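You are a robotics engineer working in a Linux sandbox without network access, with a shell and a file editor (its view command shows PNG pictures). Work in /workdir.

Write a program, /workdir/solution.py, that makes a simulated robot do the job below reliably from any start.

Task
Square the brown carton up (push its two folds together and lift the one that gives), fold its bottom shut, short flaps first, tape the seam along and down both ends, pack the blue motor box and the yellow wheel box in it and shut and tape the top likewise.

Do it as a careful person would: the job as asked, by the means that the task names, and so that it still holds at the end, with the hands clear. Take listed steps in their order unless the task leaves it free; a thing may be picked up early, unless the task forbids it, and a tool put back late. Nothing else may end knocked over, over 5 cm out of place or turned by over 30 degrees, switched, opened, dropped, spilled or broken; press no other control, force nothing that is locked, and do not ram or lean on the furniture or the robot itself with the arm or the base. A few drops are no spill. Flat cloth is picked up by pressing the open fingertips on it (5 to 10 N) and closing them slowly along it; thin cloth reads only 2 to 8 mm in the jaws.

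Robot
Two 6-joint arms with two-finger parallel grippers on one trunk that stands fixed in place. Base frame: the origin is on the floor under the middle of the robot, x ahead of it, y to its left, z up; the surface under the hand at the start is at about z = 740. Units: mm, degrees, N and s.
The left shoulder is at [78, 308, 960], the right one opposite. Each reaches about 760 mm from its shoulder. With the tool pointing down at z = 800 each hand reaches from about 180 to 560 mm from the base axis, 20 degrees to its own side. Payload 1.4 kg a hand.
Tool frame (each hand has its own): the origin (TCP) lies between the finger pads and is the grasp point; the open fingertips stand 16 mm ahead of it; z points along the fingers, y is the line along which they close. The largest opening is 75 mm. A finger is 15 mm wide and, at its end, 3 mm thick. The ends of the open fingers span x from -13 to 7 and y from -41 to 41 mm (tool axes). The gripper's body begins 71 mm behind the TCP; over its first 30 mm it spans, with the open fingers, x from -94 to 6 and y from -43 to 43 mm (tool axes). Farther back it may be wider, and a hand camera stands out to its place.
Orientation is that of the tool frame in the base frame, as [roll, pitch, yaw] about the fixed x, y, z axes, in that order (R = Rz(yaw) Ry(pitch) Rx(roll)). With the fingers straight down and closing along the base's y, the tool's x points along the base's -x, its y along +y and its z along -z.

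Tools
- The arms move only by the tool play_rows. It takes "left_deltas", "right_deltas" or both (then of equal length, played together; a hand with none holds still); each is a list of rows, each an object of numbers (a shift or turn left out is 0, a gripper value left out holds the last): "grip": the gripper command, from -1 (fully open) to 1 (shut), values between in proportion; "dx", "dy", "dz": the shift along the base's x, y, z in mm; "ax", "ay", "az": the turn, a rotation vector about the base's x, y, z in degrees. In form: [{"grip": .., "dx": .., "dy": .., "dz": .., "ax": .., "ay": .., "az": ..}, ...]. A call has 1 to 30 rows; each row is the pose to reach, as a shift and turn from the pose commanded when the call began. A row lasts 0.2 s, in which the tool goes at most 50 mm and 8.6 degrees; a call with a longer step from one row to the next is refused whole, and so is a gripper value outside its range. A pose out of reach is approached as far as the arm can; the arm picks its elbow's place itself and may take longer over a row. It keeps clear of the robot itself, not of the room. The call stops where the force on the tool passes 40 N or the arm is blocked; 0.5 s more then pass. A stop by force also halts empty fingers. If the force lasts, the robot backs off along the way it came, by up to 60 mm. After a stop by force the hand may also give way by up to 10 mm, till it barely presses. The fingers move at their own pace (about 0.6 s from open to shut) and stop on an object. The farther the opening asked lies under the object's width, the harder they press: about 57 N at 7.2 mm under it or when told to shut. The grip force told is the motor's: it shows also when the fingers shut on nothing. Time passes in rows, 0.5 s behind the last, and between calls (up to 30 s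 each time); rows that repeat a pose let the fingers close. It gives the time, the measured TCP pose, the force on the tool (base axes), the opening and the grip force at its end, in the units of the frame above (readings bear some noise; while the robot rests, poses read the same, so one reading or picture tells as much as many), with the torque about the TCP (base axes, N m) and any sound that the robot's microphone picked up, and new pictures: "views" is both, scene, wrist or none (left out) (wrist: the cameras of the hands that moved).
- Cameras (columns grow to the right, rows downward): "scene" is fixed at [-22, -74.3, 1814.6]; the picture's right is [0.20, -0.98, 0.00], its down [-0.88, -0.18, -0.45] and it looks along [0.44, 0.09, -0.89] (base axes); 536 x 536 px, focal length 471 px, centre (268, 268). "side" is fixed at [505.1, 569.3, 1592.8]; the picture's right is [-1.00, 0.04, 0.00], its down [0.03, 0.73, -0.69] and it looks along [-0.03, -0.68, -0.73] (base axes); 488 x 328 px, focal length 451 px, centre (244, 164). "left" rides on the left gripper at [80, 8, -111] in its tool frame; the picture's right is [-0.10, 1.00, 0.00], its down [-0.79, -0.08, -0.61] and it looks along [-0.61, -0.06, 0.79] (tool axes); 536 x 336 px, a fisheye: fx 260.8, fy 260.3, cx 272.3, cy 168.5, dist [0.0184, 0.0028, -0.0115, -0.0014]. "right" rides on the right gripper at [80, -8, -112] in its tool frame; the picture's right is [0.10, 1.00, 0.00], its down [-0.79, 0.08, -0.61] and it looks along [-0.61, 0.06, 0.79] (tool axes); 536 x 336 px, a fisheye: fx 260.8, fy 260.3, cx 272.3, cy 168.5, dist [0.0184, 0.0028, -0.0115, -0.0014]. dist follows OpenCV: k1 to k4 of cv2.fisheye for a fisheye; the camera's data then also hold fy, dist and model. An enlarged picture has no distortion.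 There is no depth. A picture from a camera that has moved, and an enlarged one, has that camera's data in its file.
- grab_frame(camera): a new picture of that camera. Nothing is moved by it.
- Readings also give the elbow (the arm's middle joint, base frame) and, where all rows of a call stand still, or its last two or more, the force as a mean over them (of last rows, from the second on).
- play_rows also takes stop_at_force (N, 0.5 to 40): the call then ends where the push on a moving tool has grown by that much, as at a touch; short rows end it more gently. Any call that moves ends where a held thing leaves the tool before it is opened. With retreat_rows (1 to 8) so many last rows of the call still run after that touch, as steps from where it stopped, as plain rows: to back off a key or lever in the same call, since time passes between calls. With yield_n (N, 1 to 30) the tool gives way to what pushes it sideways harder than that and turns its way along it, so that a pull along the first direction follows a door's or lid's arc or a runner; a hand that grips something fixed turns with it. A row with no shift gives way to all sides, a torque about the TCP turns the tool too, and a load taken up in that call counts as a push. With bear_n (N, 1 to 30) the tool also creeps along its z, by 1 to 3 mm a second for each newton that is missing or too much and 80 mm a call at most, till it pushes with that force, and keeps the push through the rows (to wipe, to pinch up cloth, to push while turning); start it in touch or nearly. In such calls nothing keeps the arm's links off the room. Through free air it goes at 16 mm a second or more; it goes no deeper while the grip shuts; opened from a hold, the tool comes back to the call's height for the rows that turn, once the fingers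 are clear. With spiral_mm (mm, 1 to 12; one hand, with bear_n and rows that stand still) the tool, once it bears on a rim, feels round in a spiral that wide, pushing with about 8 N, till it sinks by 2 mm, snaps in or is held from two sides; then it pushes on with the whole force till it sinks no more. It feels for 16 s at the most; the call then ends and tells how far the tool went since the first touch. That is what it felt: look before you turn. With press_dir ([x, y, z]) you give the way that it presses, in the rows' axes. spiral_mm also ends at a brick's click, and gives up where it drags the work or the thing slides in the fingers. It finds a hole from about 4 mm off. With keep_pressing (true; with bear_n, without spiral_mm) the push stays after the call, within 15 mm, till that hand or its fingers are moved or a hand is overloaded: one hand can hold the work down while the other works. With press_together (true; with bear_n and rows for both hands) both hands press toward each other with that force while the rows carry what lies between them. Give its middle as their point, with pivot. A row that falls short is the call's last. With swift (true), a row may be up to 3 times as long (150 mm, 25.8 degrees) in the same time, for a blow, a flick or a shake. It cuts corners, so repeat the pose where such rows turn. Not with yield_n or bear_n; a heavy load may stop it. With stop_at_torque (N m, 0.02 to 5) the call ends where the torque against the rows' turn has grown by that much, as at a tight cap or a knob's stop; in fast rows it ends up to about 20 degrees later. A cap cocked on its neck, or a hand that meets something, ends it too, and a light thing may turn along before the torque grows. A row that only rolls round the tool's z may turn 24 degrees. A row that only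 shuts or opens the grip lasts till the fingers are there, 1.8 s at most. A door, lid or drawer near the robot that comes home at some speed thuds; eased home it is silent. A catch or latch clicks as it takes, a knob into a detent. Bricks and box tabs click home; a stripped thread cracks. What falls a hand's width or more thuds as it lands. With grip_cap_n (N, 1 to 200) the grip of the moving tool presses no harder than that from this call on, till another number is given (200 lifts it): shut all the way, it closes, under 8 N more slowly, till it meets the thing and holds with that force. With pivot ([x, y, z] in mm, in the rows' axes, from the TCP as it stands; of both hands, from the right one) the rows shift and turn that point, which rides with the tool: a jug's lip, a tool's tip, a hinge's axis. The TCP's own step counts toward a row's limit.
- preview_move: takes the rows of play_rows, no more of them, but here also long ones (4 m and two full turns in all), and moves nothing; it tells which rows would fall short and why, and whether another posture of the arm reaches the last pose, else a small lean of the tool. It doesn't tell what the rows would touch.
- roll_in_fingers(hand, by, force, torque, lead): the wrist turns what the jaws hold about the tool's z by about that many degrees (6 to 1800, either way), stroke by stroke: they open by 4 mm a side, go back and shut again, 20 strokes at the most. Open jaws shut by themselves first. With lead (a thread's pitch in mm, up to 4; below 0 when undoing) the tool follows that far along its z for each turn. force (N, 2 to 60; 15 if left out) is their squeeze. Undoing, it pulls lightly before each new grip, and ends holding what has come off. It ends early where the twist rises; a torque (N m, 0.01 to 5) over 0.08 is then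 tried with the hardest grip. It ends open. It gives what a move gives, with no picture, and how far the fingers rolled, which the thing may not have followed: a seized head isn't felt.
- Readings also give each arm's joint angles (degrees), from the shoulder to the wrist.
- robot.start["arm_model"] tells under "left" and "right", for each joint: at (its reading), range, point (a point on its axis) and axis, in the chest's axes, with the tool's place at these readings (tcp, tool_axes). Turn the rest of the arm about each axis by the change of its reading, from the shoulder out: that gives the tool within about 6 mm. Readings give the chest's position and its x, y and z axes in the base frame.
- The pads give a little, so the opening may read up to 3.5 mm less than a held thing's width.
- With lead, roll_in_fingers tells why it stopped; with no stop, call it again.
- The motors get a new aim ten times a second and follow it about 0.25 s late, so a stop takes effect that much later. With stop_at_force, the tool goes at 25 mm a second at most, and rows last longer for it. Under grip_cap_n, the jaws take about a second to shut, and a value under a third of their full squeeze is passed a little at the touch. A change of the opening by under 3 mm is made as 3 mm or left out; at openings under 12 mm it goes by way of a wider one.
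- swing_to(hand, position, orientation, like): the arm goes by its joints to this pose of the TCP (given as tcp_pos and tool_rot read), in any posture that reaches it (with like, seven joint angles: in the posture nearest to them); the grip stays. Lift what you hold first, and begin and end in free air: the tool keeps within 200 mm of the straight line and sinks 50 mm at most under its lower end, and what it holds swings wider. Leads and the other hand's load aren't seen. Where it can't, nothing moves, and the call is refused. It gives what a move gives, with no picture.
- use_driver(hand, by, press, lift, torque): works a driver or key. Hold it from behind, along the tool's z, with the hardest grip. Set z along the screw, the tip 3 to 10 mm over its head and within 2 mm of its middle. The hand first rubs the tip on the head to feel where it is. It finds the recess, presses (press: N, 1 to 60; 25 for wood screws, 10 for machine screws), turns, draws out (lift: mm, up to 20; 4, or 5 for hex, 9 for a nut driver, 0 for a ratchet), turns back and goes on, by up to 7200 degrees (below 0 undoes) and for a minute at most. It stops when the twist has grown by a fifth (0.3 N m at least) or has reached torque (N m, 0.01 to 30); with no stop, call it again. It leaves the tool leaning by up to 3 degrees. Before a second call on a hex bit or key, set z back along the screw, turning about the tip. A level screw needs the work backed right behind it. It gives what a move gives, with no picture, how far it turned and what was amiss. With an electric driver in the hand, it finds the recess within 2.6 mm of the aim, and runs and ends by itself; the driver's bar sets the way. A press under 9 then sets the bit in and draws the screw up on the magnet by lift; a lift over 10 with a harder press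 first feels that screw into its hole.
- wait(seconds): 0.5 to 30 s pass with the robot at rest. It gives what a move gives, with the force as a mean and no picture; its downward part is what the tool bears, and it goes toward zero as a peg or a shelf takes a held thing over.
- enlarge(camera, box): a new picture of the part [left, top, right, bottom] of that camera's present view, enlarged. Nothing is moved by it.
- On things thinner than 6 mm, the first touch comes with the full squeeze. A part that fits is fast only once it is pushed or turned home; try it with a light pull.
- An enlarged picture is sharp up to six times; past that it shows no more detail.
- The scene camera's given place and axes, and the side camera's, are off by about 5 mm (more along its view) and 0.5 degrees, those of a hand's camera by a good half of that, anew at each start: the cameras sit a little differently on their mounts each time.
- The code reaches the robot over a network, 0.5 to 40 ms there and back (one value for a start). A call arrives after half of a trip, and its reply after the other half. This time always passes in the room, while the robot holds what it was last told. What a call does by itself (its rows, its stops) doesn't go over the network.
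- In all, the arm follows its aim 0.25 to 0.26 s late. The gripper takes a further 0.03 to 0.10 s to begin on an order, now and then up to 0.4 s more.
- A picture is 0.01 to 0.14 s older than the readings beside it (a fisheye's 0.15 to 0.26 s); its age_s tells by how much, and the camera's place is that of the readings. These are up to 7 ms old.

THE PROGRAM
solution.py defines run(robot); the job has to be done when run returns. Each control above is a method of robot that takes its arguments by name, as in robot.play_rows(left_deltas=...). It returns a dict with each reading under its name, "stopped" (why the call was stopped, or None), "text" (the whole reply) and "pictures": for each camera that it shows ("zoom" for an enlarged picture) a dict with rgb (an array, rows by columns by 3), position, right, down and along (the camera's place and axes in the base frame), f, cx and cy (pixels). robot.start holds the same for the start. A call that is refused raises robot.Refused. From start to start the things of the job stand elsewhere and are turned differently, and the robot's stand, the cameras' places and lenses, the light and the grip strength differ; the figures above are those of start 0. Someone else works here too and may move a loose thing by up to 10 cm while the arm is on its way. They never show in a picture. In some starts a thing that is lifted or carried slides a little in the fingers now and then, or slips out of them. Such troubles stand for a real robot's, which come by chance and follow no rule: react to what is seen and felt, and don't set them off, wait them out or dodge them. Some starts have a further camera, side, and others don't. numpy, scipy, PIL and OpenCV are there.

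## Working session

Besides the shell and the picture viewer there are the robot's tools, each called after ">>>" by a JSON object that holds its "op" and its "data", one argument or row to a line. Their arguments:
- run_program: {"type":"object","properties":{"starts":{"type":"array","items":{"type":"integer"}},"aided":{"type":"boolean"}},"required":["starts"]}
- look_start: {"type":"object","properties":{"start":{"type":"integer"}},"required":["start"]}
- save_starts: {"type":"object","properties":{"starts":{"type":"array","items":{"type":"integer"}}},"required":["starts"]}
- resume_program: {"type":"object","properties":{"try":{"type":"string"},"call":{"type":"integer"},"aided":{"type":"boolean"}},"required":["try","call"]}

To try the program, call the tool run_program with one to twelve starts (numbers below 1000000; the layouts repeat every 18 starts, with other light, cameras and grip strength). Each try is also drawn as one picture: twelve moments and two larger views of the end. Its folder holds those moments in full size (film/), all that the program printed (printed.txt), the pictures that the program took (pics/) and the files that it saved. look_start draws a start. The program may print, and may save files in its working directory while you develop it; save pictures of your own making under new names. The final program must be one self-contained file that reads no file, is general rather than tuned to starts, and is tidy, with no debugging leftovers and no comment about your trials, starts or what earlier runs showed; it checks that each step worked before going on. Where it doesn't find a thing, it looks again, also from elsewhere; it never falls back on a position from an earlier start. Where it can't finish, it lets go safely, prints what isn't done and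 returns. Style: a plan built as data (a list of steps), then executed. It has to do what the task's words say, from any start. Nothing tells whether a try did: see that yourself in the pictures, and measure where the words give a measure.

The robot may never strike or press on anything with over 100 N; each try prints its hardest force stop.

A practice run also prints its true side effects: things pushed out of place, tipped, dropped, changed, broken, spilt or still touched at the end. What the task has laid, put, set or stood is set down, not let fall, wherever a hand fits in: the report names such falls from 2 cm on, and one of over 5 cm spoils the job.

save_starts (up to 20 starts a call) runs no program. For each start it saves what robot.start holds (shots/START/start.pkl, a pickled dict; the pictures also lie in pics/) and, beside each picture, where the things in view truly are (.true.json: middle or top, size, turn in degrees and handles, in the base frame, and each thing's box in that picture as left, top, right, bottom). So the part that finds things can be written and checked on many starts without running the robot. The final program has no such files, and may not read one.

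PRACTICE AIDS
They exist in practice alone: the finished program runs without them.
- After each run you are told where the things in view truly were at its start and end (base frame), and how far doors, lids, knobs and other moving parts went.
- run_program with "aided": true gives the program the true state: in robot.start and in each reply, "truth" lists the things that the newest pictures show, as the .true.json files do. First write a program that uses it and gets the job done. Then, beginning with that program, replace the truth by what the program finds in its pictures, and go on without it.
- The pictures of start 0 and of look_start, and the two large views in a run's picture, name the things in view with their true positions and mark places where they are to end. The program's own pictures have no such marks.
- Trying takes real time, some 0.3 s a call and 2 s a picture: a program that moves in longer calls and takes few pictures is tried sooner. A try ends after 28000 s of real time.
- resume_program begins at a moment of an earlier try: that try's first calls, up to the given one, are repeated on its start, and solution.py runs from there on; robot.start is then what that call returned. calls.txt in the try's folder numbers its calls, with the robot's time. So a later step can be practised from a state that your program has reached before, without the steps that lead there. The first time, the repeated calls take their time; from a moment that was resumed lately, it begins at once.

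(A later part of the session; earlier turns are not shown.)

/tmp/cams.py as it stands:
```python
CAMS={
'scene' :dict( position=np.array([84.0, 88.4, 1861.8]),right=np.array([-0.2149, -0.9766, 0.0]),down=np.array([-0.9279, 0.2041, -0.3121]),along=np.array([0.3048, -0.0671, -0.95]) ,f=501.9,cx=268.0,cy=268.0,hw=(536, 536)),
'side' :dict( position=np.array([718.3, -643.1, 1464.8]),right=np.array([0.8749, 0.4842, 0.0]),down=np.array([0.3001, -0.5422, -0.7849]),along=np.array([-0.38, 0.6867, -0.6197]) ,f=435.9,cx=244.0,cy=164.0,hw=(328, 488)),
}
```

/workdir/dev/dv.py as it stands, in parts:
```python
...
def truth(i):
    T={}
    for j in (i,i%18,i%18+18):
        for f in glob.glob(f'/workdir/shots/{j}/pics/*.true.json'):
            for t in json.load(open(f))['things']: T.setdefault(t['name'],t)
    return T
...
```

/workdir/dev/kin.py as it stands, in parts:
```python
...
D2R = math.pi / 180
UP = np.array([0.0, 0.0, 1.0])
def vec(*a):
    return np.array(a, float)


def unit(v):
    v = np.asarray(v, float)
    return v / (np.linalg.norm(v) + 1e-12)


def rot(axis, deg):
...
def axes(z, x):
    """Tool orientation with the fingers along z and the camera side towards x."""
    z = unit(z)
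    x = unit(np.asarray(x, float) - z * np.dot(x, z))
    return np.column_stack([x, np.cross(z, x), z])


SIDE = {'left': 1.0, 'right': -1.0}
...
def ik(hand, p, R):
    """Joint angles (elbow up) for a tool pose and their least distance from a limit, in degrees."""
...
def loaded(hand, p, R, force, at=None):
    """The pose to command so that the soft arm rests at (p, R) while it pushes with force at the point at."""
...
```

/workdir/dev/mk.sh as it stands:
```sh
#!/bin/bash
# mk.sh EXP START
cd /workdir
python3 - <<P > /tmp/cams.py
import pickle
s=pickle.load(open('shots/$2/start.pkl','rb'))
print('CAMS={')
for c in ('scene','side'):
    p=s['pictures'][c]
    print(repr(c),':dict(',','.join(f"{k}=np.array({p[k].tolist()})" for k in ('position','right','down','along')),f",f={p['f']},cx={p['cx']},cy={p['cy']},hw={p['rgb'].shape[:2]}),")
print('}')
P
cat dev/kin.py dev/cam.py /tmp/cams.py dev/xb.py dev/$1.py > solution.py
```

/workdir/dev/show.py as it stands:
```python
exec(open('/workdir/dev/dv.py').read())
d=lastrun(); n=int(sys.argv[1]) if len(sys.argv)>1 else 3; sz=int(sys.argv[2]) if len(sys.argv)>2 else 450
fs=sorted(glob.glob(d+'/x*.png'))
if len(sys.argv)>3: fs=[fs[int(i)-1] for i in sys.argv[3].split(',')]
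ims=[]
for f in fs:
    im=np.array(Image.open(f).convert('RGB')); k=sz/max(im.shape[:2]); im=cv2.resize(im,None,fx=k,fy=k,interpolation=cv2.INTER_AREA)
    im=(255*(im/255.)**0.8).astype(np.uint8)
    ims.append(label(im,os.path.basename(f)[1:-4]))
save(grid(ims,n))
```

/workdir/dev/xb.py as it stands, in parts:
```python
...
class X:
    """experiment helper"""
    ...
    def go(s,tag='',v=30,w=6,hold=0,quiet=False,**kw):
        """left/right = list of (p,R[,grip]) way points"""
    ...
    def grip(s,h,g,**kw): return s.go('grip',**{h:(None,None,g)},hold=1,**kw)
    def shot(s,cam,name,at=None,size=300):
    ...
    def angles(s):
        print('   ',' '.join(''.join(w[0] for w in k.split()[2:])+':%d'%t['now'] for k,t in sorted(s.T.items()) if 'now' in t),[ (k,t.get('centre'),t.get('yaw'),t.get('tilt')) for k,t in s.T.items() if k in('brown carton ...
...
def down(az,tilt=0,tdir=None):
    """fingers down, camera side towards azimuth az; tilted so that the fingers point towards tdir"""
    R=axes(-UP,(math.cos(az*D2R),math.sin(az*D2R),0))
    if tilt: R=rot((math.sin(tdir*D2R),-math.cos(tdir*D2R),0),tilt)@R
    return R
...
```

View /workdir/v/a.png

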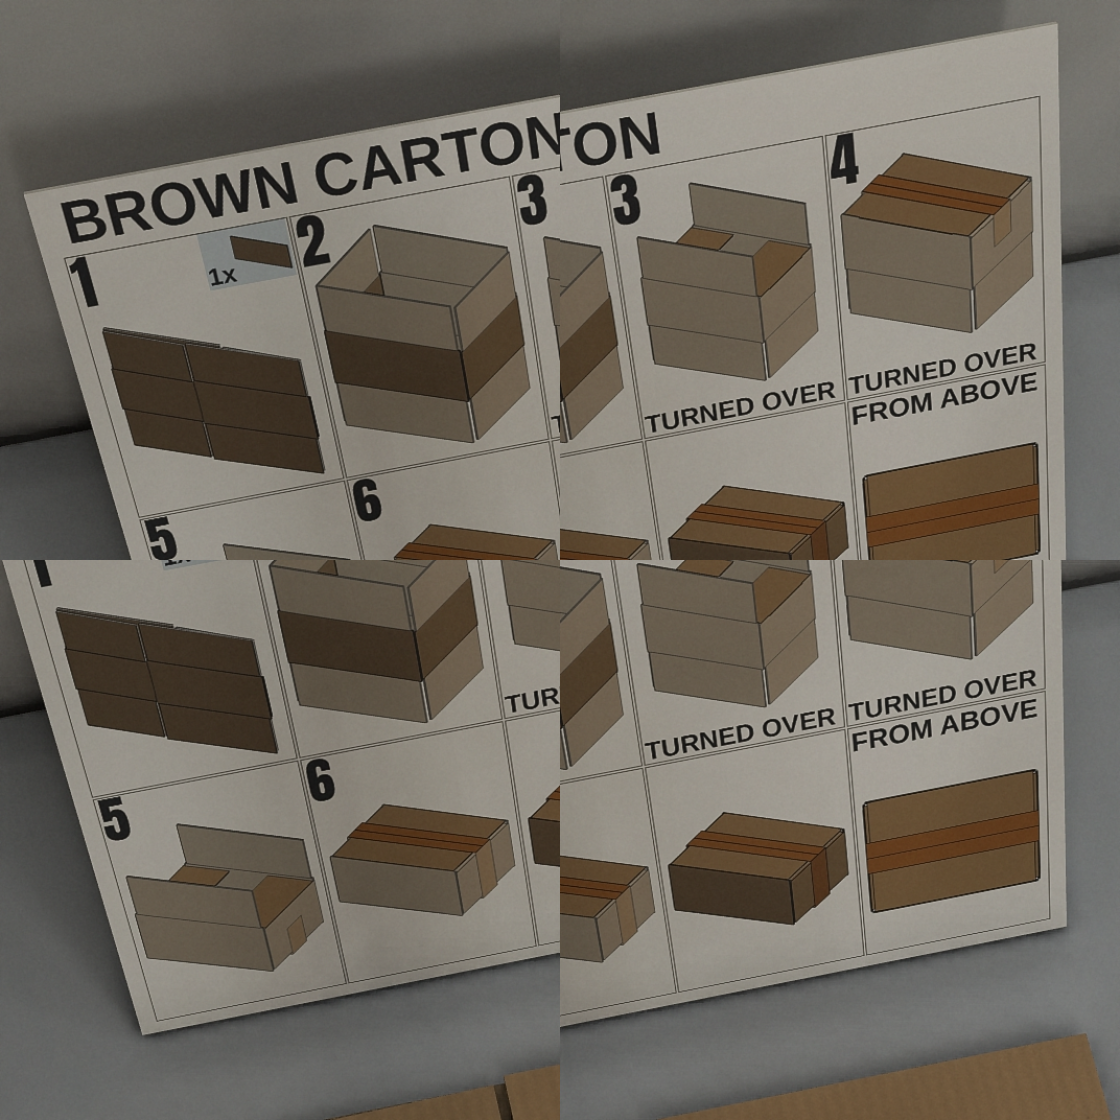

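View /workdir/v/b.png

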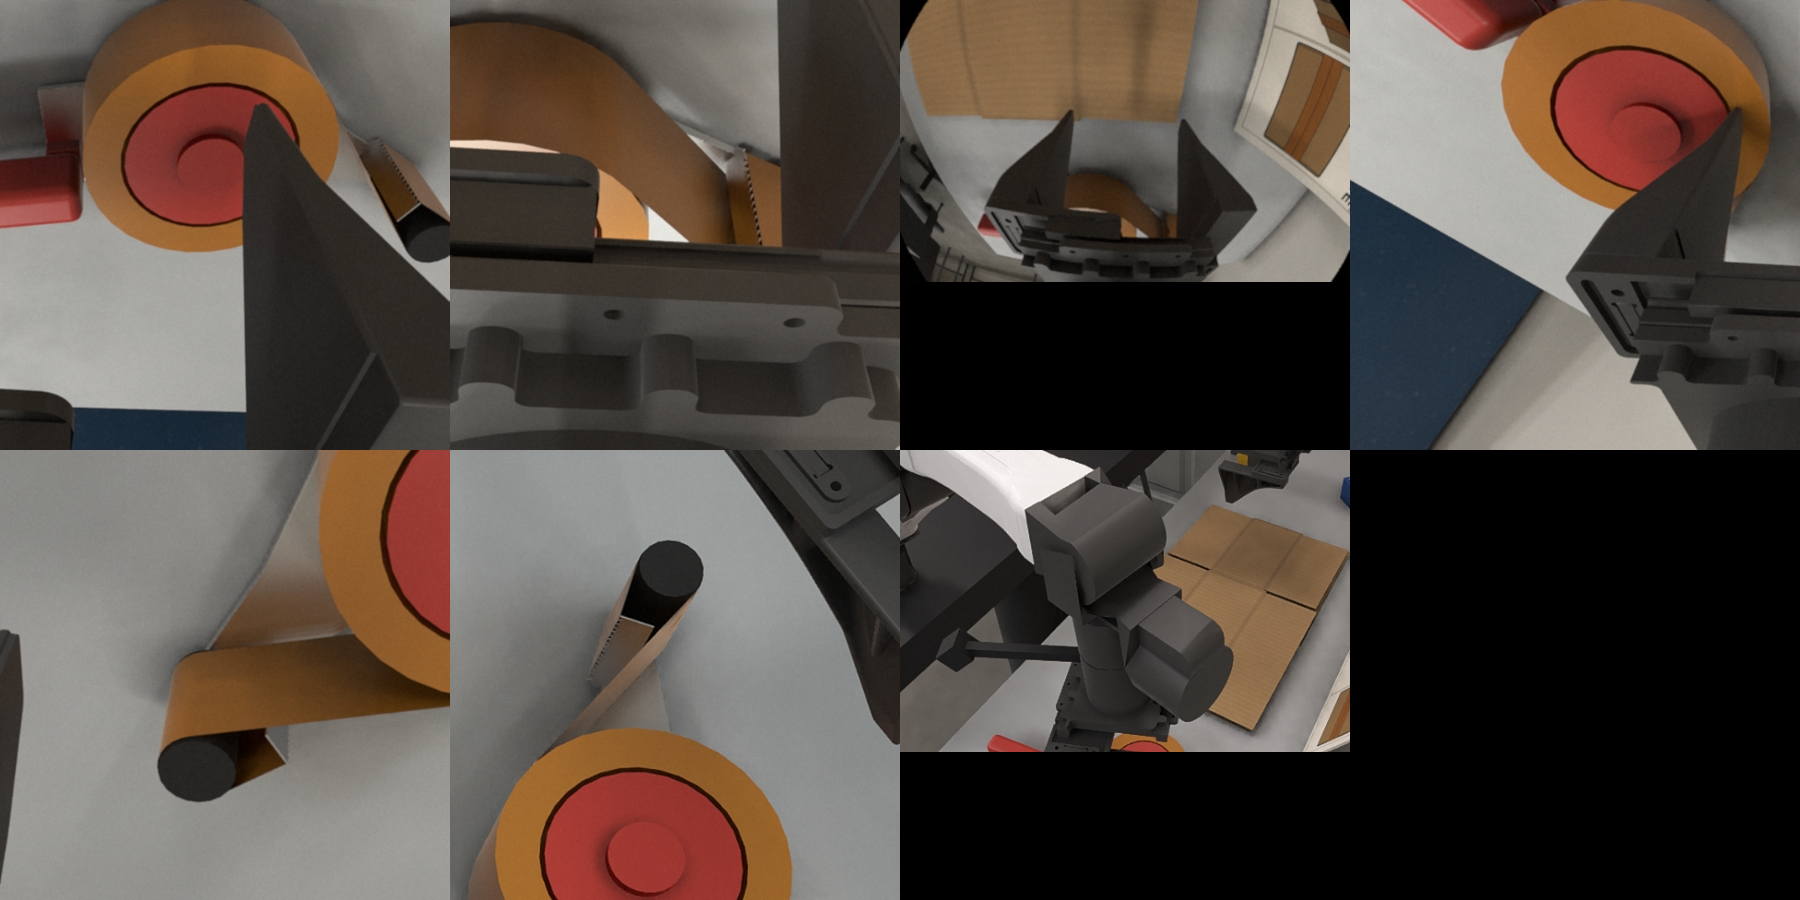

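```bash
cd /workdir; cat > dev/e11.py <<'P'
def run(robot):
    x=X(robot)
    def look(at=(436,8,900),size=500):
        x.shot('side','d',at=at,size=size); T=dict(x.T); x.shot('scene','s',at=at,size=size); x.T={**T,**x.T}; x.angles()
    C=vec(436,8,0); a=unit((13,244,0)); n=vec(a[1],-a[0],0)
    def sf(h,phi,s_=66,gap=0,F=2.5,t=25,pitch=15):
        s=SIDE[h]; i=-s*a
        z=unit(-UP+i*math.tan(t*D2R)+n*math.tan(pitch*D2R)); R=axes(z,-n)
        e=UP*math.cos(phi*D2R)+i*math.sin(phi*D2R); m=i*math.cos(phi*D2R)-UP*math.sin(phi*D2R)
        P=C-i*120+UP*923+e*s_-m*(4+gap)-n*22
        y=R[:,1]*np.sign(R[:,1]@i)
        return (*loaded(h,P+y*20-z*16,R,m*F,P),-0.07)
    def both(*ws): return {h:[sf(h,*w) for w in ws] for h in SIDE}
    x.go('b',**both((107,48,0,4,25,0)),v=8)
    robot.wait(seconds=30); look()
    x.go('b',**both((60,55,0,0),(20,110,0,0,25,25)),v=15); look()
    robot.wait(seconds=20); look()
    x.go('b',**both((50,60,0,0),(75,58,0,3,25,5),(107,48,0,4,20,0),(125,48,0,5,10,0)),v=10); look()
    x.go('b',**both((145,48,0,6,5,0)),v=8); look()
    x.go('b',**both((107,48,0,0,20,0),(60,55,0,0),(20,110,0,0,25,25)),v=15); look()
P
bash dev/mk.sh e11 9
```

```text
(no output)
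```

>>> {"op": "resume_program", "data": {
  "try": "028_start9",
  "call": 52,
  "aided": true
}}

```text
start 9: the program ran to its end; ended at 127 s after 19 calls; force stops 0; side effects: none; picture: runs/029_start9/film.png
truly, at the start (base frame, mm): blue motor box middle [545.0, 365.0, 764.0], turned -132.0 degrees; brown carton inside top [385.0, 85.0, 828.0], turned -90.0 degrees; yellow wheel box middle [311.0, 380.0, 760.0], turned 75.0 degrees; red tape gun middle [454.0, -346.0, 769.0], turned 10.0 degrees; brown carton right bottom flap middle [340.0, -120.0, 745.0], turned to -0.0 degrees (shut 90.0, open 0.0); brown carton right wall middle [430.0, -120.0, 745.0], turned to 2.0 degrees (shut 90.0, open 0.0); brown carton back bottom flap middle [336.0, -85.0, 752.0], turned to 0.0 degrees (shut 90.0, open 0.0); brown carton back wall middle [430.0, -85.0, 752.0], turned to 178.0 degrees (shut 90.0, open 0.0); brown carton right top flap middle [520.0, -120.0, 745.0], turned to -0.0 degrees (shut 90.0, open 0.0); brown carton back top flap middle [524.0, -85.0, 752.0], turned to 0.0 degrees (shut 90.0, open 0.0)
truly, at the end (base frame, mm): brown carton middle [350.0, 8.0, 876.0], turned -91.0 degrees; blue motor box middle [545.0, 365.0, 764.0], turned -132.0 degrees; brown carton inside top [437.0, 7.0, 921.0], turned -91.0 degrees; yellow wheel box middle [311.0, 380.0, 760.0], turned 75.0 degrees; brown carton front bottom flap middle [349.0, 8.0, 970.0], turned to -1.4 degrees (shut 90.0, open 0.0); brown carton right bottom flap middle [435.0, -71.0, 927.0], turned to 85.4 degrees (shut 90.0, open 0.0); brown carton left bottom flap middle [439.0, 86.0, 926.0], turned to 85.9 degrees (shut 90.0, open 0.0); brown carton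 back bottom flap middle [525.0, 7.0, 970.0], turned to -1.4 degrees (shut 90.0, open 0.0); brown carton right wall middle [435.0, -114.0, 876.0], turned to 90.6 degrees (shut 90.0, open 0.0); brown carton left wall middle [440.0, 129.0, 876.0], turned to 90.6 degrees (shut 90.0, open 0.0); brown carton back wall middle [524.0, 7.0, 876.0], turned to 89.4 degrees (shut 90.0, open 0.0); brown carton right top flap middle [435.0, -114.0, 787.0], turned to -0.0 degrees (shut 90.0, open 0.0); brown carton left top flap middle [440.0, 129.0, 787.0], turned to 1.1 degrees (shut 90.0, open 0.0); brown carton front top flap middle [351.0, 8.0, 783.0], turned to 0.6 degrees (shut 90.0, open 0.0); brown carton back top flap middle [524.0, 7.0, 783.0], turned to 0.4 degrees (shut 90.0, open 0.0); red tape gun middle [454.0, -346.0, 769.0], turned 10.0 degrees
truly, parts that move: brown carton right bottom flap turns from 90 (shut) to 0 (open) degrees: -0 at the start, -0 to 159.5 on the way, 85.4 at the end; brown carton right wall turns from 90 (shut) to 0 (open) degrees: 2 at the start, 2 to 102.3 on the way, 90.6 at the end; brown carton back bottom flap turns from 90 (shut) to 0 (open) degrees: 0 at the start, -2.7 to 0 on the way, -1.4 at the end; brown carton back wall turns from 90 (shut) to 0 (open) degrees: 178 at the start, 77.7 to 178 on the way, 89.4 at the end; brown carton right top flap turns from 90 (shut) to 0 (open) degrees: -0 at the start, -0 to -0 on the way, -0 at the end; brown carton back top flap turns from 90 (shut) to 0 (open) degrees: 0 at the start, 0 to 0.8 on the way, 0.4 at the end; brown carton left bottom flap turns from 90 (shut) to 0 (open) degrees: 0 at the start, 0 to 163.1 on the way, 85.9 at the end; brown carton left wall turns from 90 (shut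) to 0 (open) degrees: 102.3 at the start, 90.6 to 102.3 on the way, 90.6 at the end
b |l p[417.4  75.8 929.9] e[ 0.1 -0.9  1. ] r[-0.5 -0.1  0. ] F[-1.9 -2.6  2.3] w39.6 |r p[409.8 -58.3 927.9] e[ 0.3  0.5 -0.6] r[ 0.7 -0.1 -0.1] F[-6.   0.6  1.1] w39.6 stops so far: 2, the hardest at 47 N
    bbf:-1 btf:0 bw:88 fbf:-1 ftf:0 lbf:113 ltf:1 lw:92 rbf:116 rtf:0 rw:92 [('brown carton', [350.0, 9.0, 876.0], -91.0, 90)]
b |l p[ 409.8   93.4 1042.9] e[-2.   9.8 -6.6] r[2.6 0.6 0.5] F[ 5.  -1.6  1.7] w39.9 |r p[ 402.2  -75.9 1040.2] e[ -1.7 -11.3  -9.3] r[-2.9  0.7 -0.9] F[-0.7 -0.9 -2.6] w39.9 stops so far: 2, the hardest at 47 N
    bbf:-1 btf:0 bw:88 fbf:-1 ftf:0 lbf:68 ltf:1 lw:91 rbf:70 rtf:0 rw:91 [('brown carton', [350.0, 9.0, 876.0], -91.0, 90)]
    bbf:-1 btf:0 bw:88 fbf:-1 ftf:0 lbf:68 ltf:1 lw:91 rbf:70 rtf:0 rw:91 [('brown carton', [350.0, 9.0, 876.0], -91.0, 90)]
b |l p[414.6  85.7 910.8] e[-2.3  5.1 -0.9] r[ 1.  -0.  -0.1] F[-2.7 -0.3  3.8] w39.9 |r p[408.4 -66.1 906.9] e[-0.4 -3.2 -4.4] r[-1.  -0.1 -0. ] F[-6.5 -1.9  2.4] w39.9 stops so far: 2, the hardest at 47 N
    bbf:-1 btf:0 bw:88 fbf:-1 ftf:0 lbf:138 ltf:1 lw:91 rbf:144 rtf:0 rw:91 [('brown carton', [350.0, 9.0, 876.0], -91.0, 90)]
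b |l p[414.3  98.1 896.1] e[-2.2  2.6 -2.3] r[0.4 0.1 0.2] F[-3.8  0.7  3. ] w39.9 |r p[407.3 -74.7 894.6] e[ 0.6  3.2 -3.4] r[ 0.6 -0.3  0. ] F[-5.1  2.6  6.4] w39.6 stops so far: 2, the hardest at 47 N
    bbf:-1 btf:0 bw:88 fbf:-1 ftf:0 lbf:163 ltf:1 lw:91 rbf:159 rtf:0 rw:91 [('brown carton', [350.0, 9.0, 876.0], -91.0, 90)]
b |l p[ 410.2   94.7 1044.9] e[-1.6 11.1 -4.6] r[2.9 0.5 0.3] F[ 2.4 -0.6 -1.1] w39.9 |r p[ 401.5  -74.4 1041.5] e[-2.4 -9.8 -8. ] r[-3.   0.7 -0.8] F[4.5 2.4 3.6] w39.9 stops so far: 2, the hardest at 47 N
    bbf:-1 btf:0 bw:89 fbf:-1 ftf:0 lbf:85 ltf:1 lw:90 rbf:85 rtf:0 rw:90 [('brown carton', [350.0, 8.0, 876.0], -91.0, 90)]
```

```bash
cd /workdir
tail -3 runs/029_start9/calls.txt
cat > dev/e12.py <<'P'
def run(robot):
    x=X(robot)
    def look(at=(436,8,900),size=500):
        x.shot('side','d',at=at,size=size); T=dict(x.T); x.shot('scene','s',at=at,size=size); x.T={**T,**x.T}; x.angles()
    C=vec(437,7,0)
    def pf(yaw,up=0,g=0.0):
        Z=rot(UP,yaw); a=Z@vec(0,1,0); n=Z@vec(1,0,0)
        R=axes(-UP+a*math.tan(35*D2R),-a)
        return C+n*87+a*0+UP*(995+up),R,g
    x.go('a',left=((330,300,1050),down(180,30,0)),right=pf(-1,70),quiet=True)
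    x.go('b',right=pf(-1))
    x.grip('right',1,grip_cap_n=15)
    x.go('yaw',right=[pf(y,0,1) for y in range(-10,-91,-10)],v=15,w=5); look()
    x.grip('right',0,grip_cap_n=200)
    x.go('b',right=pf(-90,70)); look()
P
bash dev/mk.sh e12 9
python3 - <<'P'
exec(open('/workdir/dev/dv.py').read())
C=vec(437,7,0)
def pf(yaw,up=0,g=0.0):
    Z=rot(UP,yaw); a=Z@vec(0,1,0); n=Z@vec(1,0,0)
    R=axes(-UP+a*math.tan(35*D2R),-a)
    return C+n*87+a*0+UP*(995+up),R
for y in (0,-30,-60,-90):
    print(y,ik('right',*pf(y)),ik('right',*pf(y,70)))
P
```

```text
69 126.9 s play_rows
70 126.9 s enlarge
71 127.0 s enlarge
0 (array([ 28.1,  61.1,  13.8,  86.9,  59.6, -56.9]), -21.367460642519198) (array([ 28.1,  55.1,  13.8,  92.9,  59.6, -56.9]), -43.596116273813706)
-30 (array([ 26.7,  40.3,  49.9,  59.5,  71.6, -28.3]), 15.248309478336568) (array([ 26.7,  51.5,  13.8,  84.4,  71.6, -28.3]), -9.034621389220955)
-60 (array([28.7, 23.9, 76.2, 44.9, 89.2, -1.1]), np.float64(43.13154946944526)) (array([28.7, 28.3, 53.4, 63.3, 89.2, -1.1]), 18.34284008625675)
-90 (array([ 34.7,  17.1,  84.7,  48.2, 109. ,  29.5]), np.float64(39.78001793786865)) (array([ 34.7,  20.4,  64.1,  65.6, 109. ,  29.5]), np.float64(22.439109782953523))
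```

```bash
cd /workdir; python3 - <<'P'
exec(open('/workdir/dev/dv.py').read())
C=vec(437,7,0)
def pf(yaw,t,al,side,back=0):
    Z=rot(UP,yaw); a=Z@vec(0,1,0); n=Z@vec(1,0,0)
    R=axes(-UP+a*math.tan(t*D2R),-a)
    return C+n*87*side+a*al+UP*995-R[:,2]*back,R
for side in (1,-1):
  for t in (35,50,65):
    for al in (0,-50,-100):
        print(side,t,al,[(int(ik('right',*pf(y,t,al,side))[1]),int(ik('right',*pf(y,t,al,side,50))[1])) for y in (0,-30,-60,-90)])
P
```

```text
1 35 0 [(-21, -28), (15, 12), (43, 35), (39, 30)]
1 35 -50 [(-12, -21), (34, 25), (46, 38), (40, 29)]
1 35 -100 [(-6, -16), (36, 27), (48, 38), (38, 26)]
1 50 0 [(0, -5), (48, 51), (69, 63), (59, 53)]
1 50 -50 [(5, -4), (58, 51), (63, 62), (55, 48)]
1 50 -100 [(8, -10), (54, 48), (53, 53), (51, 41)]
1 65 0 [(23, 19), (53, 49), (56, 50), (50, 45)]
1 65 -50 [(25, 17), (49, 44), (45, 41), (45, 39)]
1 65 -100 [(23, 6), (44, 39), (36, 33), (38, 32)]
-1 35 0 [(33, 23), (43, 36), (28, 26), (-6, -12)]
-1 35 -50 [(31, 20), (46, 37), (41, 33), (6, -4)]
-1 35 -100 [(28, 16), (47, 37), (43, 34), (17, 4)]
-1 50 0 [(49, 40), (69, 62), (64, 58), (20, 18)]
-1 50 -50 [(45, 33), (60, 60), (66, 58), (31, 27)]
-1 50 -100 [(38, 23), (51, 52), (63, 56), (35, 23)]
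-1 65 0 [(37, 32), (53, 48), (65, 60), (37, 34)]
-1 65 -50 [(31, 27), (43, 40), (55, 51), (33, 30)]
-1 65 -100 [(26, 23), (35, 33), (46, 44), (29, 26)]
```

```bash
cd /workdir; cat > dev/e12.py <<'P'
def run(robot):
    x=X(robot)
    def look(at=(436,8,900),size=500):
        x.shot('side','d',at=at,size=size); T=dict(x.T); x.shot('scene','s',at=at,size=size); x.T={**T,**x.T}; x.angles()
    C=vec(437,7,0)
    def pf(yaw,back=0,g=0.0,up=0):
        Z=rot(UP,yaw); a=Z@vec(0,1,0); n=Z@vec(1,0,0)
        R=axes(-UP+a*math.tan(60*D2R),-a)
        return C+n*87-a*90+UP*(985+up)-R[:,2]*back,R,g
    x.go('a',left=((330,300,1050),down(180,30,0)),right=[((410,-100,1080),None),pf(-1,70,0,20)],quiet=True)
    x.go('b',right=pf(-1))
    x.grip('right',1,grip_cap_n=15)
    x.go('yaw',right=[pf(y,0,1) for y in range(-10,-91,-10)],v=15,w=5); look()
    x.grip('right',0,grip_cap_n=200)
    x.go('b',right=pf(-90,70)); look()
P
bash dev/mk.sh e12 9
```

```text
(no output)
```

>>> {"op": "resume_program", "data": {
  "try": "029_start9",
  "call": 71,
  "aided": true
}}

```text
start 9: the program ran to its end; ended at 144 s after 10 calls; force stops 0; side effects: none; picture: runs/030_start9/film.png
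truly, at the start (base frame, mm): blue motor box middle [545.0, 365.0, 764.0], turned -132.0 degrees; brown carton inside top [385.0, 85.0, 828.0], turned -90.0 degrees; yellow wheel box middle [311.0, 380.0, 760.0], turned 75.0 degrees; red tape gun middle [454.0, -346.0, 769.0], turned 10.0 degrees; brown carton right bottom flap middle [340.0, -120.0, 745.0], turned to -0.0 degrees (shut 90.0, open 0.0); brown carton right wall middle [430.0, -120.0, 745.0], turned to 2.0 degrees (shut 90.0, open 0.0); brown carton back bottom flap middle [336.0, -85.0, 752.0], turned to 0.0 degrees (shut 90.0, open 0.0); brown carton back wall middle [430.0, -85.0, 752.0], turned to 178.0 degrees (shut 90.0, open 0.0); brown carton right top flap middle [520.0, -120.0, 745.0], turned to -0.0 degrees (shut 90.0, open 0.0); brown carton back top flap middle [524.0, -85.0, 752.0], turned to 0.0 degrees (shut 90.0, open 0.0)
truly, at the end (base frame, mm): brown carton middle [438.0, 96.0, 876.0], turned 180.0 degrees; blue motor box middle [545.0, 365.0, 764.0], turned -132.0 degrees; brown carton inside top [438.0, 9.0, 921.0], turned 180.0 degrees; yellow wheel box middle [311.0, 380.0, 760.0], turned 75.0 degrees; brown carton right bottom flap middle [360.0, 10.0, 927.0], turned to 85.3 degrees (shut 90.0, open 0.0); brown carton back bottom flap middle [439.0, -78.0, 970.0], turned to -1.1 degrees (shut 90.0, open 0.0); brown carton right wall middle [317.0, 9.0, 876.0], turned to 90.4 degrees (shut 90.0, open 0.0); brown carton back wall middle [439.0, -78.0, 876.0], turned to 89.6 degrees (shut 90.0, open 0.0); brown carton front bottom flap middle [438.0, 97.0, 970.0], turned to -1.4 degrees (shut 90.0, open 0.0); brown carton right top flap middle [317.0, 9.0, 787.0], turned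 to -0.0 degrees (shut 90.0, open 0.0); brown carton left bottom flap middle [518.0, 9.0, 926.0], turned to 85.8 degrees (shut 90.0, open 0.0); brown carton back top flap middle [439.0, -77.0, 783.0], turned to 0.2 degrees (shut 90.0, open 0.0); brown carton left wall middle [561.0, 9.0, 876.0], turned to 90.4 degrees (shut 90.0, open 0.0); brown carton front top flap middle [438.0, 96.0, 783.0], turned to 0.6 degrees (shut 90.0, open 0.0); brown carton left top flap middle [560.0, 9.0, 787.0], turned to 1.1 degrees (shut 90.0, open 0.0); red tape gun middle [454.0, -346.0, 769.0], turned 10.0 degrees
truly, parts that move: brown carton right bottom flap turns from 90 (shut) to 0 (open) degrees: -0 at the start, -0 to 159.5 on the way, 85.3 at the end; brown carton right wall turns from 90 (shut) to 0 (open) degrees: 2 at the start, 2 to 92.1 on the way, 90.4 at the end; brown carton back bottom flap turns from 90 (shut) to 0 (open) degrees: 0 at the start, -1.5 to 0 on the way, -1.1 at the end; brown carton back wall turns from 90 (shut) to 0 (open) degrees: 178 at the start, 87.9 to 178 on the way, 89.6 at the end; brown carton right top flap turns from 90 (shut) to 0 (open) degrees: -0 at the start, -0 to -0 on the way, -0 at the end; brown carton back top flap turns from 90 (shut) to 0 (open) degrees: 0 at the start, 0 to 0.5 on the way, 0.2 at the end; brown carton left bottom flap turns from 90 (shut) to 0 (open) degrees: 107.2 at the start, 68.5 to 163.1 on the way, 85.8 at the end; brown carton front bottom flap turns from 90 (shut) to 0 (open) degrees: -1.5 at the start, -1.5 to -1.4 on the way, -1.4 at the end
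  IK! a right (np.float64(-2.5664233341886415), 23) [  4.1  48.3  32.3  90.6  30.4 -79.8]
b |r p[523.5 -85.4 986.3] e[ 1.1 -0.9  1.3] r[0.2 0.  0.1] F[-0.9 -0.3 -0.8] w36.9 stops so far: 2, the hardest at 47 N
grip |r p[523.7 -85.7 986. ] e[ 1.3 -1.2  1. ] r[ 0.2 -0.   0.1] F[-4.2 -0.2 -0.7] w3.0 stops so far: 2, the hardest at 47 N
yaw |r p[348.6 -79.9 987.2] e[1.6 0.1 2.2] r[ 0.2 -0.6  0. ] F[-1.4 -2.1  0.6] w3.3 stops so far: 2, the hardest at 47 N
    bbf:-1 btf:0 bw:89 fbf:-1 ftf:0 lbf:85 ltf:1 lw:90 rbf:85 rtf:0 rw:90 [('brown carton', [438.0, 96.0, 877.0], 180.0, 90)]
grip |r p[348.5 -80.2 987.2] e[ 1.5 -0.2  2.2] r[ 0.2 -0.4  0.1] F[-0.2 -1.6 -1.6] w37.2 stops so far: 2, the hardest at 47 N
b |r p[ 286.3  -79.9 1020.2] e[-0.1  0.1  0.2] r[ 0.2 -0.   0.3] F[ 1.1 -0.3 -3.2] w37.2 stops so far: 2, the hardest at 47 N
    bbf:-1 btf:0 bw:89 fbf:-1 ftf:0 lbf:85 ltf:1 lw:90 rbf:85 rtf:0 rw:90 [('brown carton', [438.0, 96.0, 876.0], 180.0, 90)]
```

```bash
cd /workdir; python3 dev/show.py 4 400
```

```text
(no output)
```

View /workdir/v/a.png

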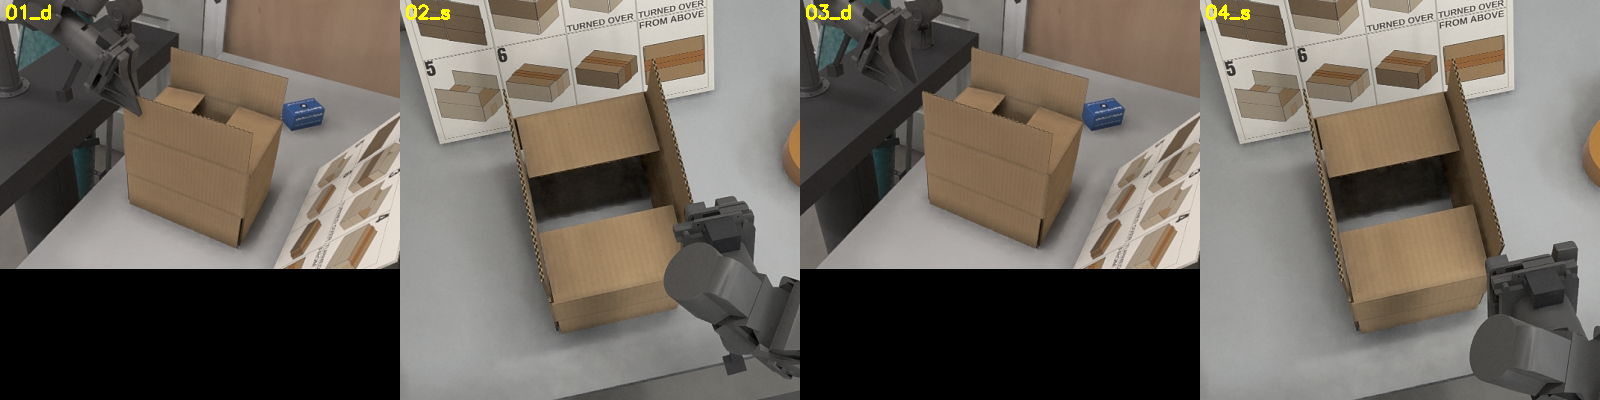

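```bash
cd /workdir
cat > dev/e13.py <<'P'
def run(robot):
    x=X(robot)
    def look(at=(436,8,900),size=500):
        x.shot('side','d',at=at,size=size); T=dict(x.T); x.shot('scene','s',at=at,size=size); x.T={**T,**x.T}; x.angles()
    C=vec(438,9,0); a=vec(0,1,0); n=vec(1,0,0)
    def lf(h,phi,s_=60,gap=0,F=3,t=40,pitch=20):
        s=SIDE[h]; i=-s*a
        z=unit(-UP+i*math.tan(t*D2R)+n*math.tan(pitch*D2R)); R=axes(z,-n)
        e=UP*math.cos(phi*D2R)+i*math.sin(phi*D2R); m=i*math.cos(phi*D2R)-UP*math.sin(phi*D2R)
        P=C-i*85+UP*927+e*s_-m*(6+gap)-n*10
        return (*loaded(h,P-z*16,R,m*F,P),1)
    def both(*ws): return {h:[lf(h,*w) for w in ws] for h in SIDE}
    x.go('a',right=((290,-150,1040),None),quiet=True)
    x.go('a',**both((0,60,40,0)),quiet=True)
    x.go('b',**both((0,60,0,0),(15,),(30,),(45,)),v=8); look()
    x.go('b',**both((60,),(75,),(92,60,0,5)),v=8); look()
    def test(T):
        x.go('b',**both((45,),(60,),(75,),(92,60,0,5)),v=12,quiet=True)
        for k in range(T//30): robot.wait(seconds=30)
        x.go('b',**both((60,60,0,0),(30,60,0,0)),v=12,quiet=True); print(T); look()
    x.go('b',**both((60,60,0,0),(30,60,0,0)),v=12,quiet=True); look()
    for T in (30,30,60,120,240): test(T)
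P
bash dev/mk.sh e13 9
```

```text
(no output)
```

>>> {"op": "resume_program", "data": {
  "try": "030_start9",
  "call": 81,
  "aided": true
}}

```text
start 9: the program ran to its end; ended at 667 s after 47 calls; force stops 0; side effects: none; picture: runs/031_start9/film.png
truly, at the start (base frame, mm): blue motor box middle [545.0, 365.0, 764.0], turned -132.0 degrees; brown carton inside top [385.0, 85.0, 828.0], turned -90.0 degrees; yellow wheel box middle [311.0, 380.0, 760.0], turned 75.0 degrees; red tape gun middle [454.0, -346.0, 769.0], turned 10.0 degrees; brown carton right bottom flap middle [340.0, -120.0, 745.0], turned to -0.0 degrees (shut 90.0, open 0.0); brown carton right wall middle [430.0, -120.0, 745.0], turned to 2.0 degrees (shut 90.0, open 0.0); brown carton back bottom flap middle [336.0, -85.0, 752.0], turned to 0.0 degrees (shut 90.0, open 0.0); brown carton back wall middle [430.0, -85.0, 752.0], turned to 178.0 degrees (shut 90.0, open 0.0); brown carton right top flap middle [520.0, -120.0, 745.0], turned to -0.0 degrees (shut 90.0, open 0.0); brown carton back top flap middle [524.0, -85.0, 752.0], turned to 0.0 degrees (shut 90.0, open 0.0)
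truly, at the end (base frame, mm): brown carton middle [440.0, 93.0, 876.0], turned -179.0 degrees; blue motor box middle [545.0, 365.0, 764.0], turned -132.0 degrees; brown carton inside top [441.0, 6.0, 921.0], turned -179.0 degrees; yellow wheel box middle [311.0, 380.0, 760.0], turned 75.0 degrees; brown carton back bottom flap middle [441.0, -46.0, 953.0], turned to 53.4 degrees (shut 90.0, open 0.0); brown carton front bottom flap middle [440.0, 58.0, 953.0], turned to 53.4 degrees (shut 90.0, open 0.0); brown carton right bottom flap middle [362.0, 5.0, 925.0], turned to 87.7 degrees (shut 90.0, open 0.0); brown carton back wall middle [442.0, -81.0, 876.0], turned to 90.3 degrees (shut 90.0, open 0.0); brown carton left bottom flap middle [519.0, 7.0, 925.0], turned to 87.7 degrees (shut 90.0, open 0.0); brown carton right wall middle [319.0, 4.0, 876.0], turned to 89.7 degrees (shut 90.0, open 0.0); brown carton left wall middle [563.0, 7.0, 876.0], turned to 89.7 degrees (shut 90.0, open 0.0); brown carton back top flap middle [442.0, -80.0, 783.0], turned to 0.9 degrees (shut 90.0, open 0.0); brown carton front top flap middle [440.0, 93.0, 783.0], turned to -0.1 degrees (shut 90.0, open 0.0); brown carton right top flap middle [319.0, 4.0, 787.0], turned to -0.0 degrees (shut 90.0, open 0.0); brown carton left top flap middle [562.0, 7.0, 787.0], turned to 0.6 degrees (shut 90.0, open 0.0); leaflet middle [729.0, 0.0, 873.0], turned -90.0 degrees
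truly, parts that move: brown carton right bottom flap turns from 90 (shut) to 0 (open) degrees: -0 at the start, -0 to 90 on the way, 87.7 at the end; brown carton right wall turns from 90 (shut) to 0 (open) degrees: 2 at the start, 2 to 90.7 on the way, 89.7 at the end; brown carton back bottom flap turns from 90 (shut) to 0 (open) degrees: 0 at the start, -1.4 to 90.3 on the way, 53.4 at the end; brown carton back wall turns from 90 (shut) to 0 (open) degrees: 178 at the start, 89.3 to 178 on the way, 90.3 at the end; brown carton right top flap turns from 90 (shut) to 0 (open) degrees: -0 at the start, -0 to -0 on the way, -0 at the end; brown carton back top flap turns from 90 (shut) to 0 (open) degrees: 0 at the start, 0 to 1.3 on the way, 0.9 at the end; brown carton front bottom flap turns from 90 (shut) to 0 (open) degrees: -1.4 at the start, -1.4 to 90.3 on the way, 53.4 at the end; brown carton left bottom flap turns from 90 (shut) to 0 (open) degrees: 85.9 at the start, 85.8 to 90.1 on the way, 87.7 at the end
b |l p[424.5  69.9 983.5] e[3.  5.3 0.6] r[ 1.4 -0.6  0.8] F[3.2 6.3 7. ] w0.0 |r p[424.7 -55.9 981.3] e[ 3.2 -9.3 -1.5] r[-2.1 -0.7 -1.1] F[-3.7 -6.7  3.4] w0.0 stops so far: 2, the hardest at 47 N
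    bbf:38 btf:0 bw:90 fbf:40 ftf:0 lbf:86 ltf:1 lw:89 rbf:86 rtf:0 rw:89 [('brown carton', [438.0, 94.0, 876.0], -179.0, 90)]
b |l p[424.8  47.4 941. ] e[ 6.2 -3.7 11.2] r[-1.6 -1.8  0.4] F[-3.8  7.9  9.3] w0.0 |r p[424.4 -32.  939.8] e[ 6.   1.4 10.4] r[ 1.2 -1.7 -0.2] F[-0.6 -4.5  9.8] w0.0 stops so far: 2, the hardest at 47 N
    bbf:90 btf:0 bw:90 fbf:90 ftf:0 lbf:90 ltf:1 lw:89 rbf:90 rtf:0 rw:89 [('brown carton', [438.0, 95.0, 876.0], -179.0, 90)]
    bbf:45 btf:0 bw:90 fbf:45 ftf:0 lbf:87 ltf:1 lw:89 rbf:87 rtf:0 rw:89 [('brown carton', [438.0, 95.0, 876.0], -179.0, 90)]
30
    bbf:53 btf:1 bw:90 fbf:53 ftf:0 lbf:87 ltf:1 lw:89 rbf:87 rtf:0 rw:89 [('brown carton', [438.0, 93.0, 876.0], -179.0, 90)]
30
    bbf:53 btf:0 bw:90 fbf:53 ftf:0 lbf:87 ltf:1 lw:89 rbf:87 rtf:0 rw:89 [('brown carton', [438.0, 94.0, 876.0], -179.0, 90)]
60
    bbf:53 btf:0 bw:90 fbf:53 ftf:0 lbf:87 ltf:0 lw:89 rbf:87 rtf:0 rw:89 [('brown carton', [439.0, 94.0, 876.0], -179.0, 90)]
120
    bbf:53 btf:1 bw:90 fbf:53 ftf:0 lbf:87 ltf:0 lw:89 rbf:87 rtf:0 rw:89 [('brown carton', [439.0, 93.0, 876.0], -179.0, 90)]
240
    bbf:53 btf:0 bw:90 fbf:53 ftf:0 lbf:87 ltf:0 lw:89 rbf:87 rtf:0 rw:89 [('brown carton', [440.0, 93.0, 876.0], -179.0, 90)]
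```

```bash
cd /workdir; python3 dev/show.py 4 400 1,3,5,15
```

```text
(no output)
```

View /workdir/v/a.png

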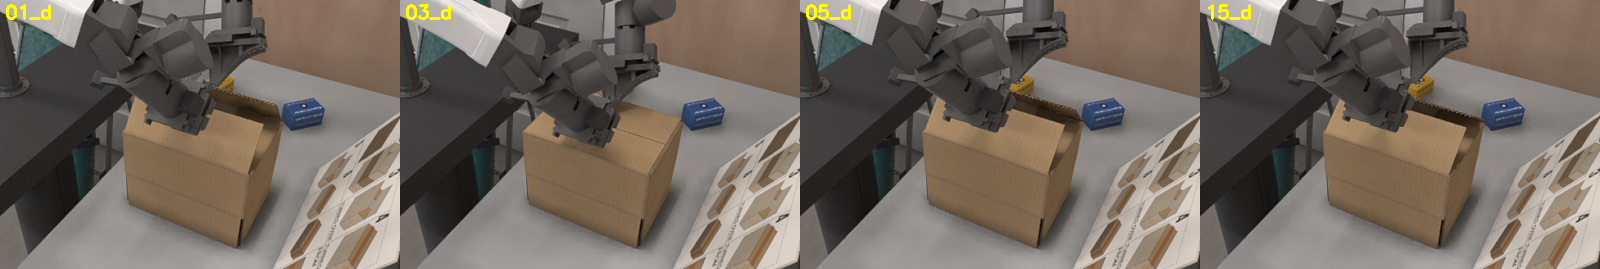

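```bash
cd /workdir
tail -1 runs/031_start9/calls.txt
python3 - <<'P'
exec(open('/workdir/dev/dv.py').read())
for i in range(18):
    T=truth(i); g=T.get('red tape gun'); l=T.get('leaflet'); 
    if not g: print(i,'none'); continue
    c=np.array(g['centre']); y=g['yaw']; u=vec(math.cos(y*D2R),math.sin(y*D2R),0); v=np.cross(UP,u)
    p=c-u*45-v*17; r=p-vec(60,-300,0); az=math.degrees(math.atan2(r[1],r[0]))
    cw=[(k[13:],t['centre'][:2],t.get('yaw')) for k,t in T.items() if k in('brown carton inside',) and 'centre' in t]
    print(i,'gun',c[:2],y,'grip',p[:2],'rad %.0f az %.0f rel %.0f'%(np.hypot(*r[:2]),az,y-az),'leaf',l and (l['centre'][:2],l['yaw']),T['brown carton inside']['top'][:2],T['brown carton inside']['yaw'])
P
```

```text
128 666.7 s enlarge
0 gun [ 183. -499.] -27.0 grip [ 135.2 -493.7] rad 208 az -69 rel 42 leaf ([669.0, -372.0], -132.0) [480.0, -139.0] -136.0
1 none
2 gun [ 110. -522.] -55.0 grip [  70.3 -494.9] rad 195 az -87 rel 32 leaf ([543.0, -440.0], -136.0) [307.0, -173.0] -133.0
3 gun [ 401. -357.] 24.0 grip [ 366.8 -390.8] rad 320 az -16 rel 40 leaf None [341.0, 107.0] -109.0
4 gun [ 371. -413.] 11.0 grip [ 330.1 -438.3] rad 303 az -27 rel 38 leaf ([595.0, -90.0], -88.0) [219.0, -15.0] -67.0
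5 gun [ 147. -495.] -35.0 grip [ 100.4 -483.1] rad 188 az -78 rel 43 leaf ([586.0, -445.0], -135.0) [403.0, -142.0] -135.0
6 gun [ 218. -566.] -35.0 grip [ 171.4 -554.1] rad 277 az -66 rel 31 leaf None [474.0, -212.0] -135.0
7 gun [ 499. -362.] 10.0 grip [ 457.6 -386.6] rad 407 az -12 rel 22 leaf None [456.0, 68.0] -86.0
8 gun [ 112. -530.] -35.0 grip [  65.4 -518.1] rad 218 az -89 rel 54 leaf ([551.0, -480.0], -135.0) [368.0, -177.0] -135.0
9 gun [ 454. -346.] 10.0 grip [ 412.6 -370.6] rad 360 az -11 rel 21 leaf None [385.0, 85.0] -90.0
10 gun [  41. -460.] -35.0 grip [  -5.6 -448.1] rad 162 az -114 rel 79 leaf ([480.0, -409.0], -135.0) [297.0, -106.0] -135.0
11 gun [  31. -442.] -47.0 grip [ -12.1 -420.7] rad 141 az -121 rel 74 leaf ([498.0, -383.0], -135.0) [251.0, -86.0] -130.0
12 gun [  41. -460.] -35.0 grip [  -5.6 -448.1] rad 162 az -114 rel 79 leaf ([480.0, -409.0], -135.0) [297.0, -106.0] -135.0
13 gun [ 480. -366.] 34.0 grip [ 452.2 -405.3] rad 406 az -15 rel 49 leaf ([697.0, 55.0], -90.0) [307.0, 114.0] -82.0
14 gun [   6. -495.] -35.0 grip [ -40.6 -483.1] rad 209 az -119 rel 84 leaf ([445.0, -445.0], -135.0) [262.0, -142.0] -135.0
15 gun [ 182. -460.] -35.0 grip [ 135.4 -448.1] rad 166 az -63 rel 28 leaf ([621.0, -409.0], -135.0) [439.0, -106.0] -135.0
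16 gun [ 248. -452.] -18.0 grip [ 199.9 -454.3] rad 208 az -48 rel 30 leaf ([657.0, -445.0], -135.0) [445.0, -31.0] -119.0
17 gun [ 545. -336.] -3.0 grip [ 499.2 -350.6] rad 442 az -7 rel 4 leaf None [311.0, 102.0] -92.0
```

```bash
cd /workdir; cat > dev/g1.py <<'P'
exec(open('/workdir/dev/dv.py').read())
def gunR(psi,A):
    T=vec(math.cos(psi*D2R),math.sin(psi*D2R),0); w=np.cross(UP,T); a=A*D2R
    u=-UP*math.cos(a)+T*math.sin(a); v=np.cross(w,u)
    return np.column_stack([u,v,w])
def gripR(t,s):
    z=vec(math.sin(t*D2R),0,-math.cos(t*D2R)); return axes(z,(s,0,0))
def tool(C,psi,A,s,z,t,sg,ug):
    G=gunR(psi,A); T=vec(math.cos(psi*D2R),math.sin(psi*D2R),0)
    roller=vec(C[0],C[1],z)+T*s
    return roller+G@(vec(ug,-17,-3)-vec(141.5,-50.5,0)),G@gripR(t,sg)
if __name__=='__main__':
  for C in ((430,0),(470,-60)):
    for sg,t,ug in ((-1,0,-75),(-1,25,-50),(-1,50,-40),(1,-20,-45),(1,0,-35),(1,25,-35)):
        print(C,sg,t)
        for psi in (120,150,180,210):
            o=[]
            for A in (270,285,300,315,330,345,360):
                m=[min(ik('right',*tool(C,psi,A,s,zt+dz,t,sg,ug))[1] for zt in (931,850)) for s,dz in ((-136,-45),(-124,12),(0,12),(124,12),(136,-70))]
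                o.append('%4d'%min(m))
            print('   ',psi,*o)
P
python3 dev/g1.py
```

```text
(430, 0) -1 0
    120  -15   -9   -2  -17  -32  -47  -62
    150  -20  -16  -11  -17  -32  -47  -62
    180  -71  -66  -51  -29  -32  -47  -62
    210  -59  -71  -88  -91  -92  -95 -114
(430, 0) -1 25
    120  -11  -13  -35  -48  -58  -57  -58
    150  -23   -4  -13  -27  -38  -47  -56
    180  -77  -68  -33   -8  -14  -19  -25
    210  -19   -6    2    2  -25  -67 -106
(430, 0) -1 50
    120  -88  -61  -46  -52  -54  -56  -56
    150  -19  -50  -53  -53  -53  -53  -52
    180  -64  -24  -12  -15  -15  -13  -58
    210 -162  -10    0   17  -11  -64 -112
(430, 0) 1 -20
    120  -16  -16  -16  -15  -15  -15  -18
    150  -22  -23  -25  -25  -25  -26  -26
    180  -72  -76  -74  -67  -60  -53  -45
    210  -60  -79 -105 -118 -129 -141 -153
(430, 0) 1 0
    120  -10   -3    4   13   20   24   21
    150  -22  -11   -3    4   11   15   15
    180  -76  -74  -54  -16    5   13   12
    210  -47  -59  -76  -95  -96 -100 -120
(430, 0) 1 25
    120   -8    4    2    9   21   37   55
    150  -17    4   29   43   42   43   17
    180  -60  -40   -1    6   18   -2  -47
    210  -42  -17  -59  -22  -17  -69 -117
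(470, -60) -1 0
    120  -17  -11   -3  -17  -32  -47  -62
    150  -34  -29  -22  -17  -32  -47  -62
    180  -80  -75  -56  -30  -32  -47  -62
    210  -73  -84  -88  -90  -94  -99 -125
(470, -60) -1 25
    120  -16   -4  -26  -41  -52  -61  -59
    150  -30  -12   -9  -22  -32  -41  -49
    180 -161 -105  -50   -1   -1   -8  -50
    210  -33  -23  -24  -24  -49  -87 -122
(470, -60) -1 50
    120  -79  -57  -57  -57  -57  -57  -58
    150  -23  -29  -39  -42  -43  -43  -41
    180 -101  -84  -12   -2   -1  -27  -74
    210  -26    4   14   11  -26  -77 -123
(470, -60) 1 -20
    120  -19  -18  -17  -16  -14  -16  -20
    150  -35  -37  -36  -35  -33  -31  -30
    180  -81  -97 -103 -126 -148  -73  -60
    210  -73  -91 -102 -112 -122 -131 -141
(470, -60) 1 0
    120  -15   -7    2   13   21   21   19
    150  -29  -23  -13   -2    8   14   15
    180 -164 -122  -75  -18    5    6   -2
    210  -53  -66  -91  -94  -97  -99 -131
(470, -60) 1 25
    120   -3   15   22   31   43   53   54
    150  -22    0   28   31   33   33    0
    180  -93  -86  -13    1   17  -19  -67
    210  -22  -27  -58  -56  -42  -87 -131
```

```bash
cd /workdir; cat > dev/e14.py <<'P'
def run(robot):
    x=X(robot)
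    def look(at=(480,-330,790),size=500):
        x.shot('side','d',at=at,size=size); T=dict(x.T); x.shot('scene','s',at=at,size=size); x.T={**T,**x.T}; print(x.T.get('red tape gun'))
    B=vec(488,-331,0)
    x.go('a',left=((380,200,1050),down(180,30,0)),right=[((380,-200,1030),down(180,30,0)),(B+UP*880,down(150),-0.3)],quiet=True)
    x.go('b',right=(B+UP*825,down(150)))
    x.shot('right','r',at=B+UP*795,size=160)
    x.go('c',right=(B+UP*803,down(150)),v=5)
    x.shot('right','r',at=B+UP*795,size=160)
    x.grip('right',1)
    x.shot('right','r',at=B+UP*795,size=160)
    x.go('u',right=(B+UP*809,down(150)),v=5)
    x.go('t',right=(B+UP*809+vec(-20,-20,0),down(190)),w=4); look()
    x.go('t',right=(B+UP*809+vec(-20,-20,0),down(230)),w=4)
    x.shot('right','r',at=B+UP*795,size=260)
    x.grip('right',-0.3)
    x.go('t',right=(B+UP*880+vec(-20,-20,0),down(230)),w=4); look()
P
bash dev/mk.sh e14 9
```

```text
(no output)
```

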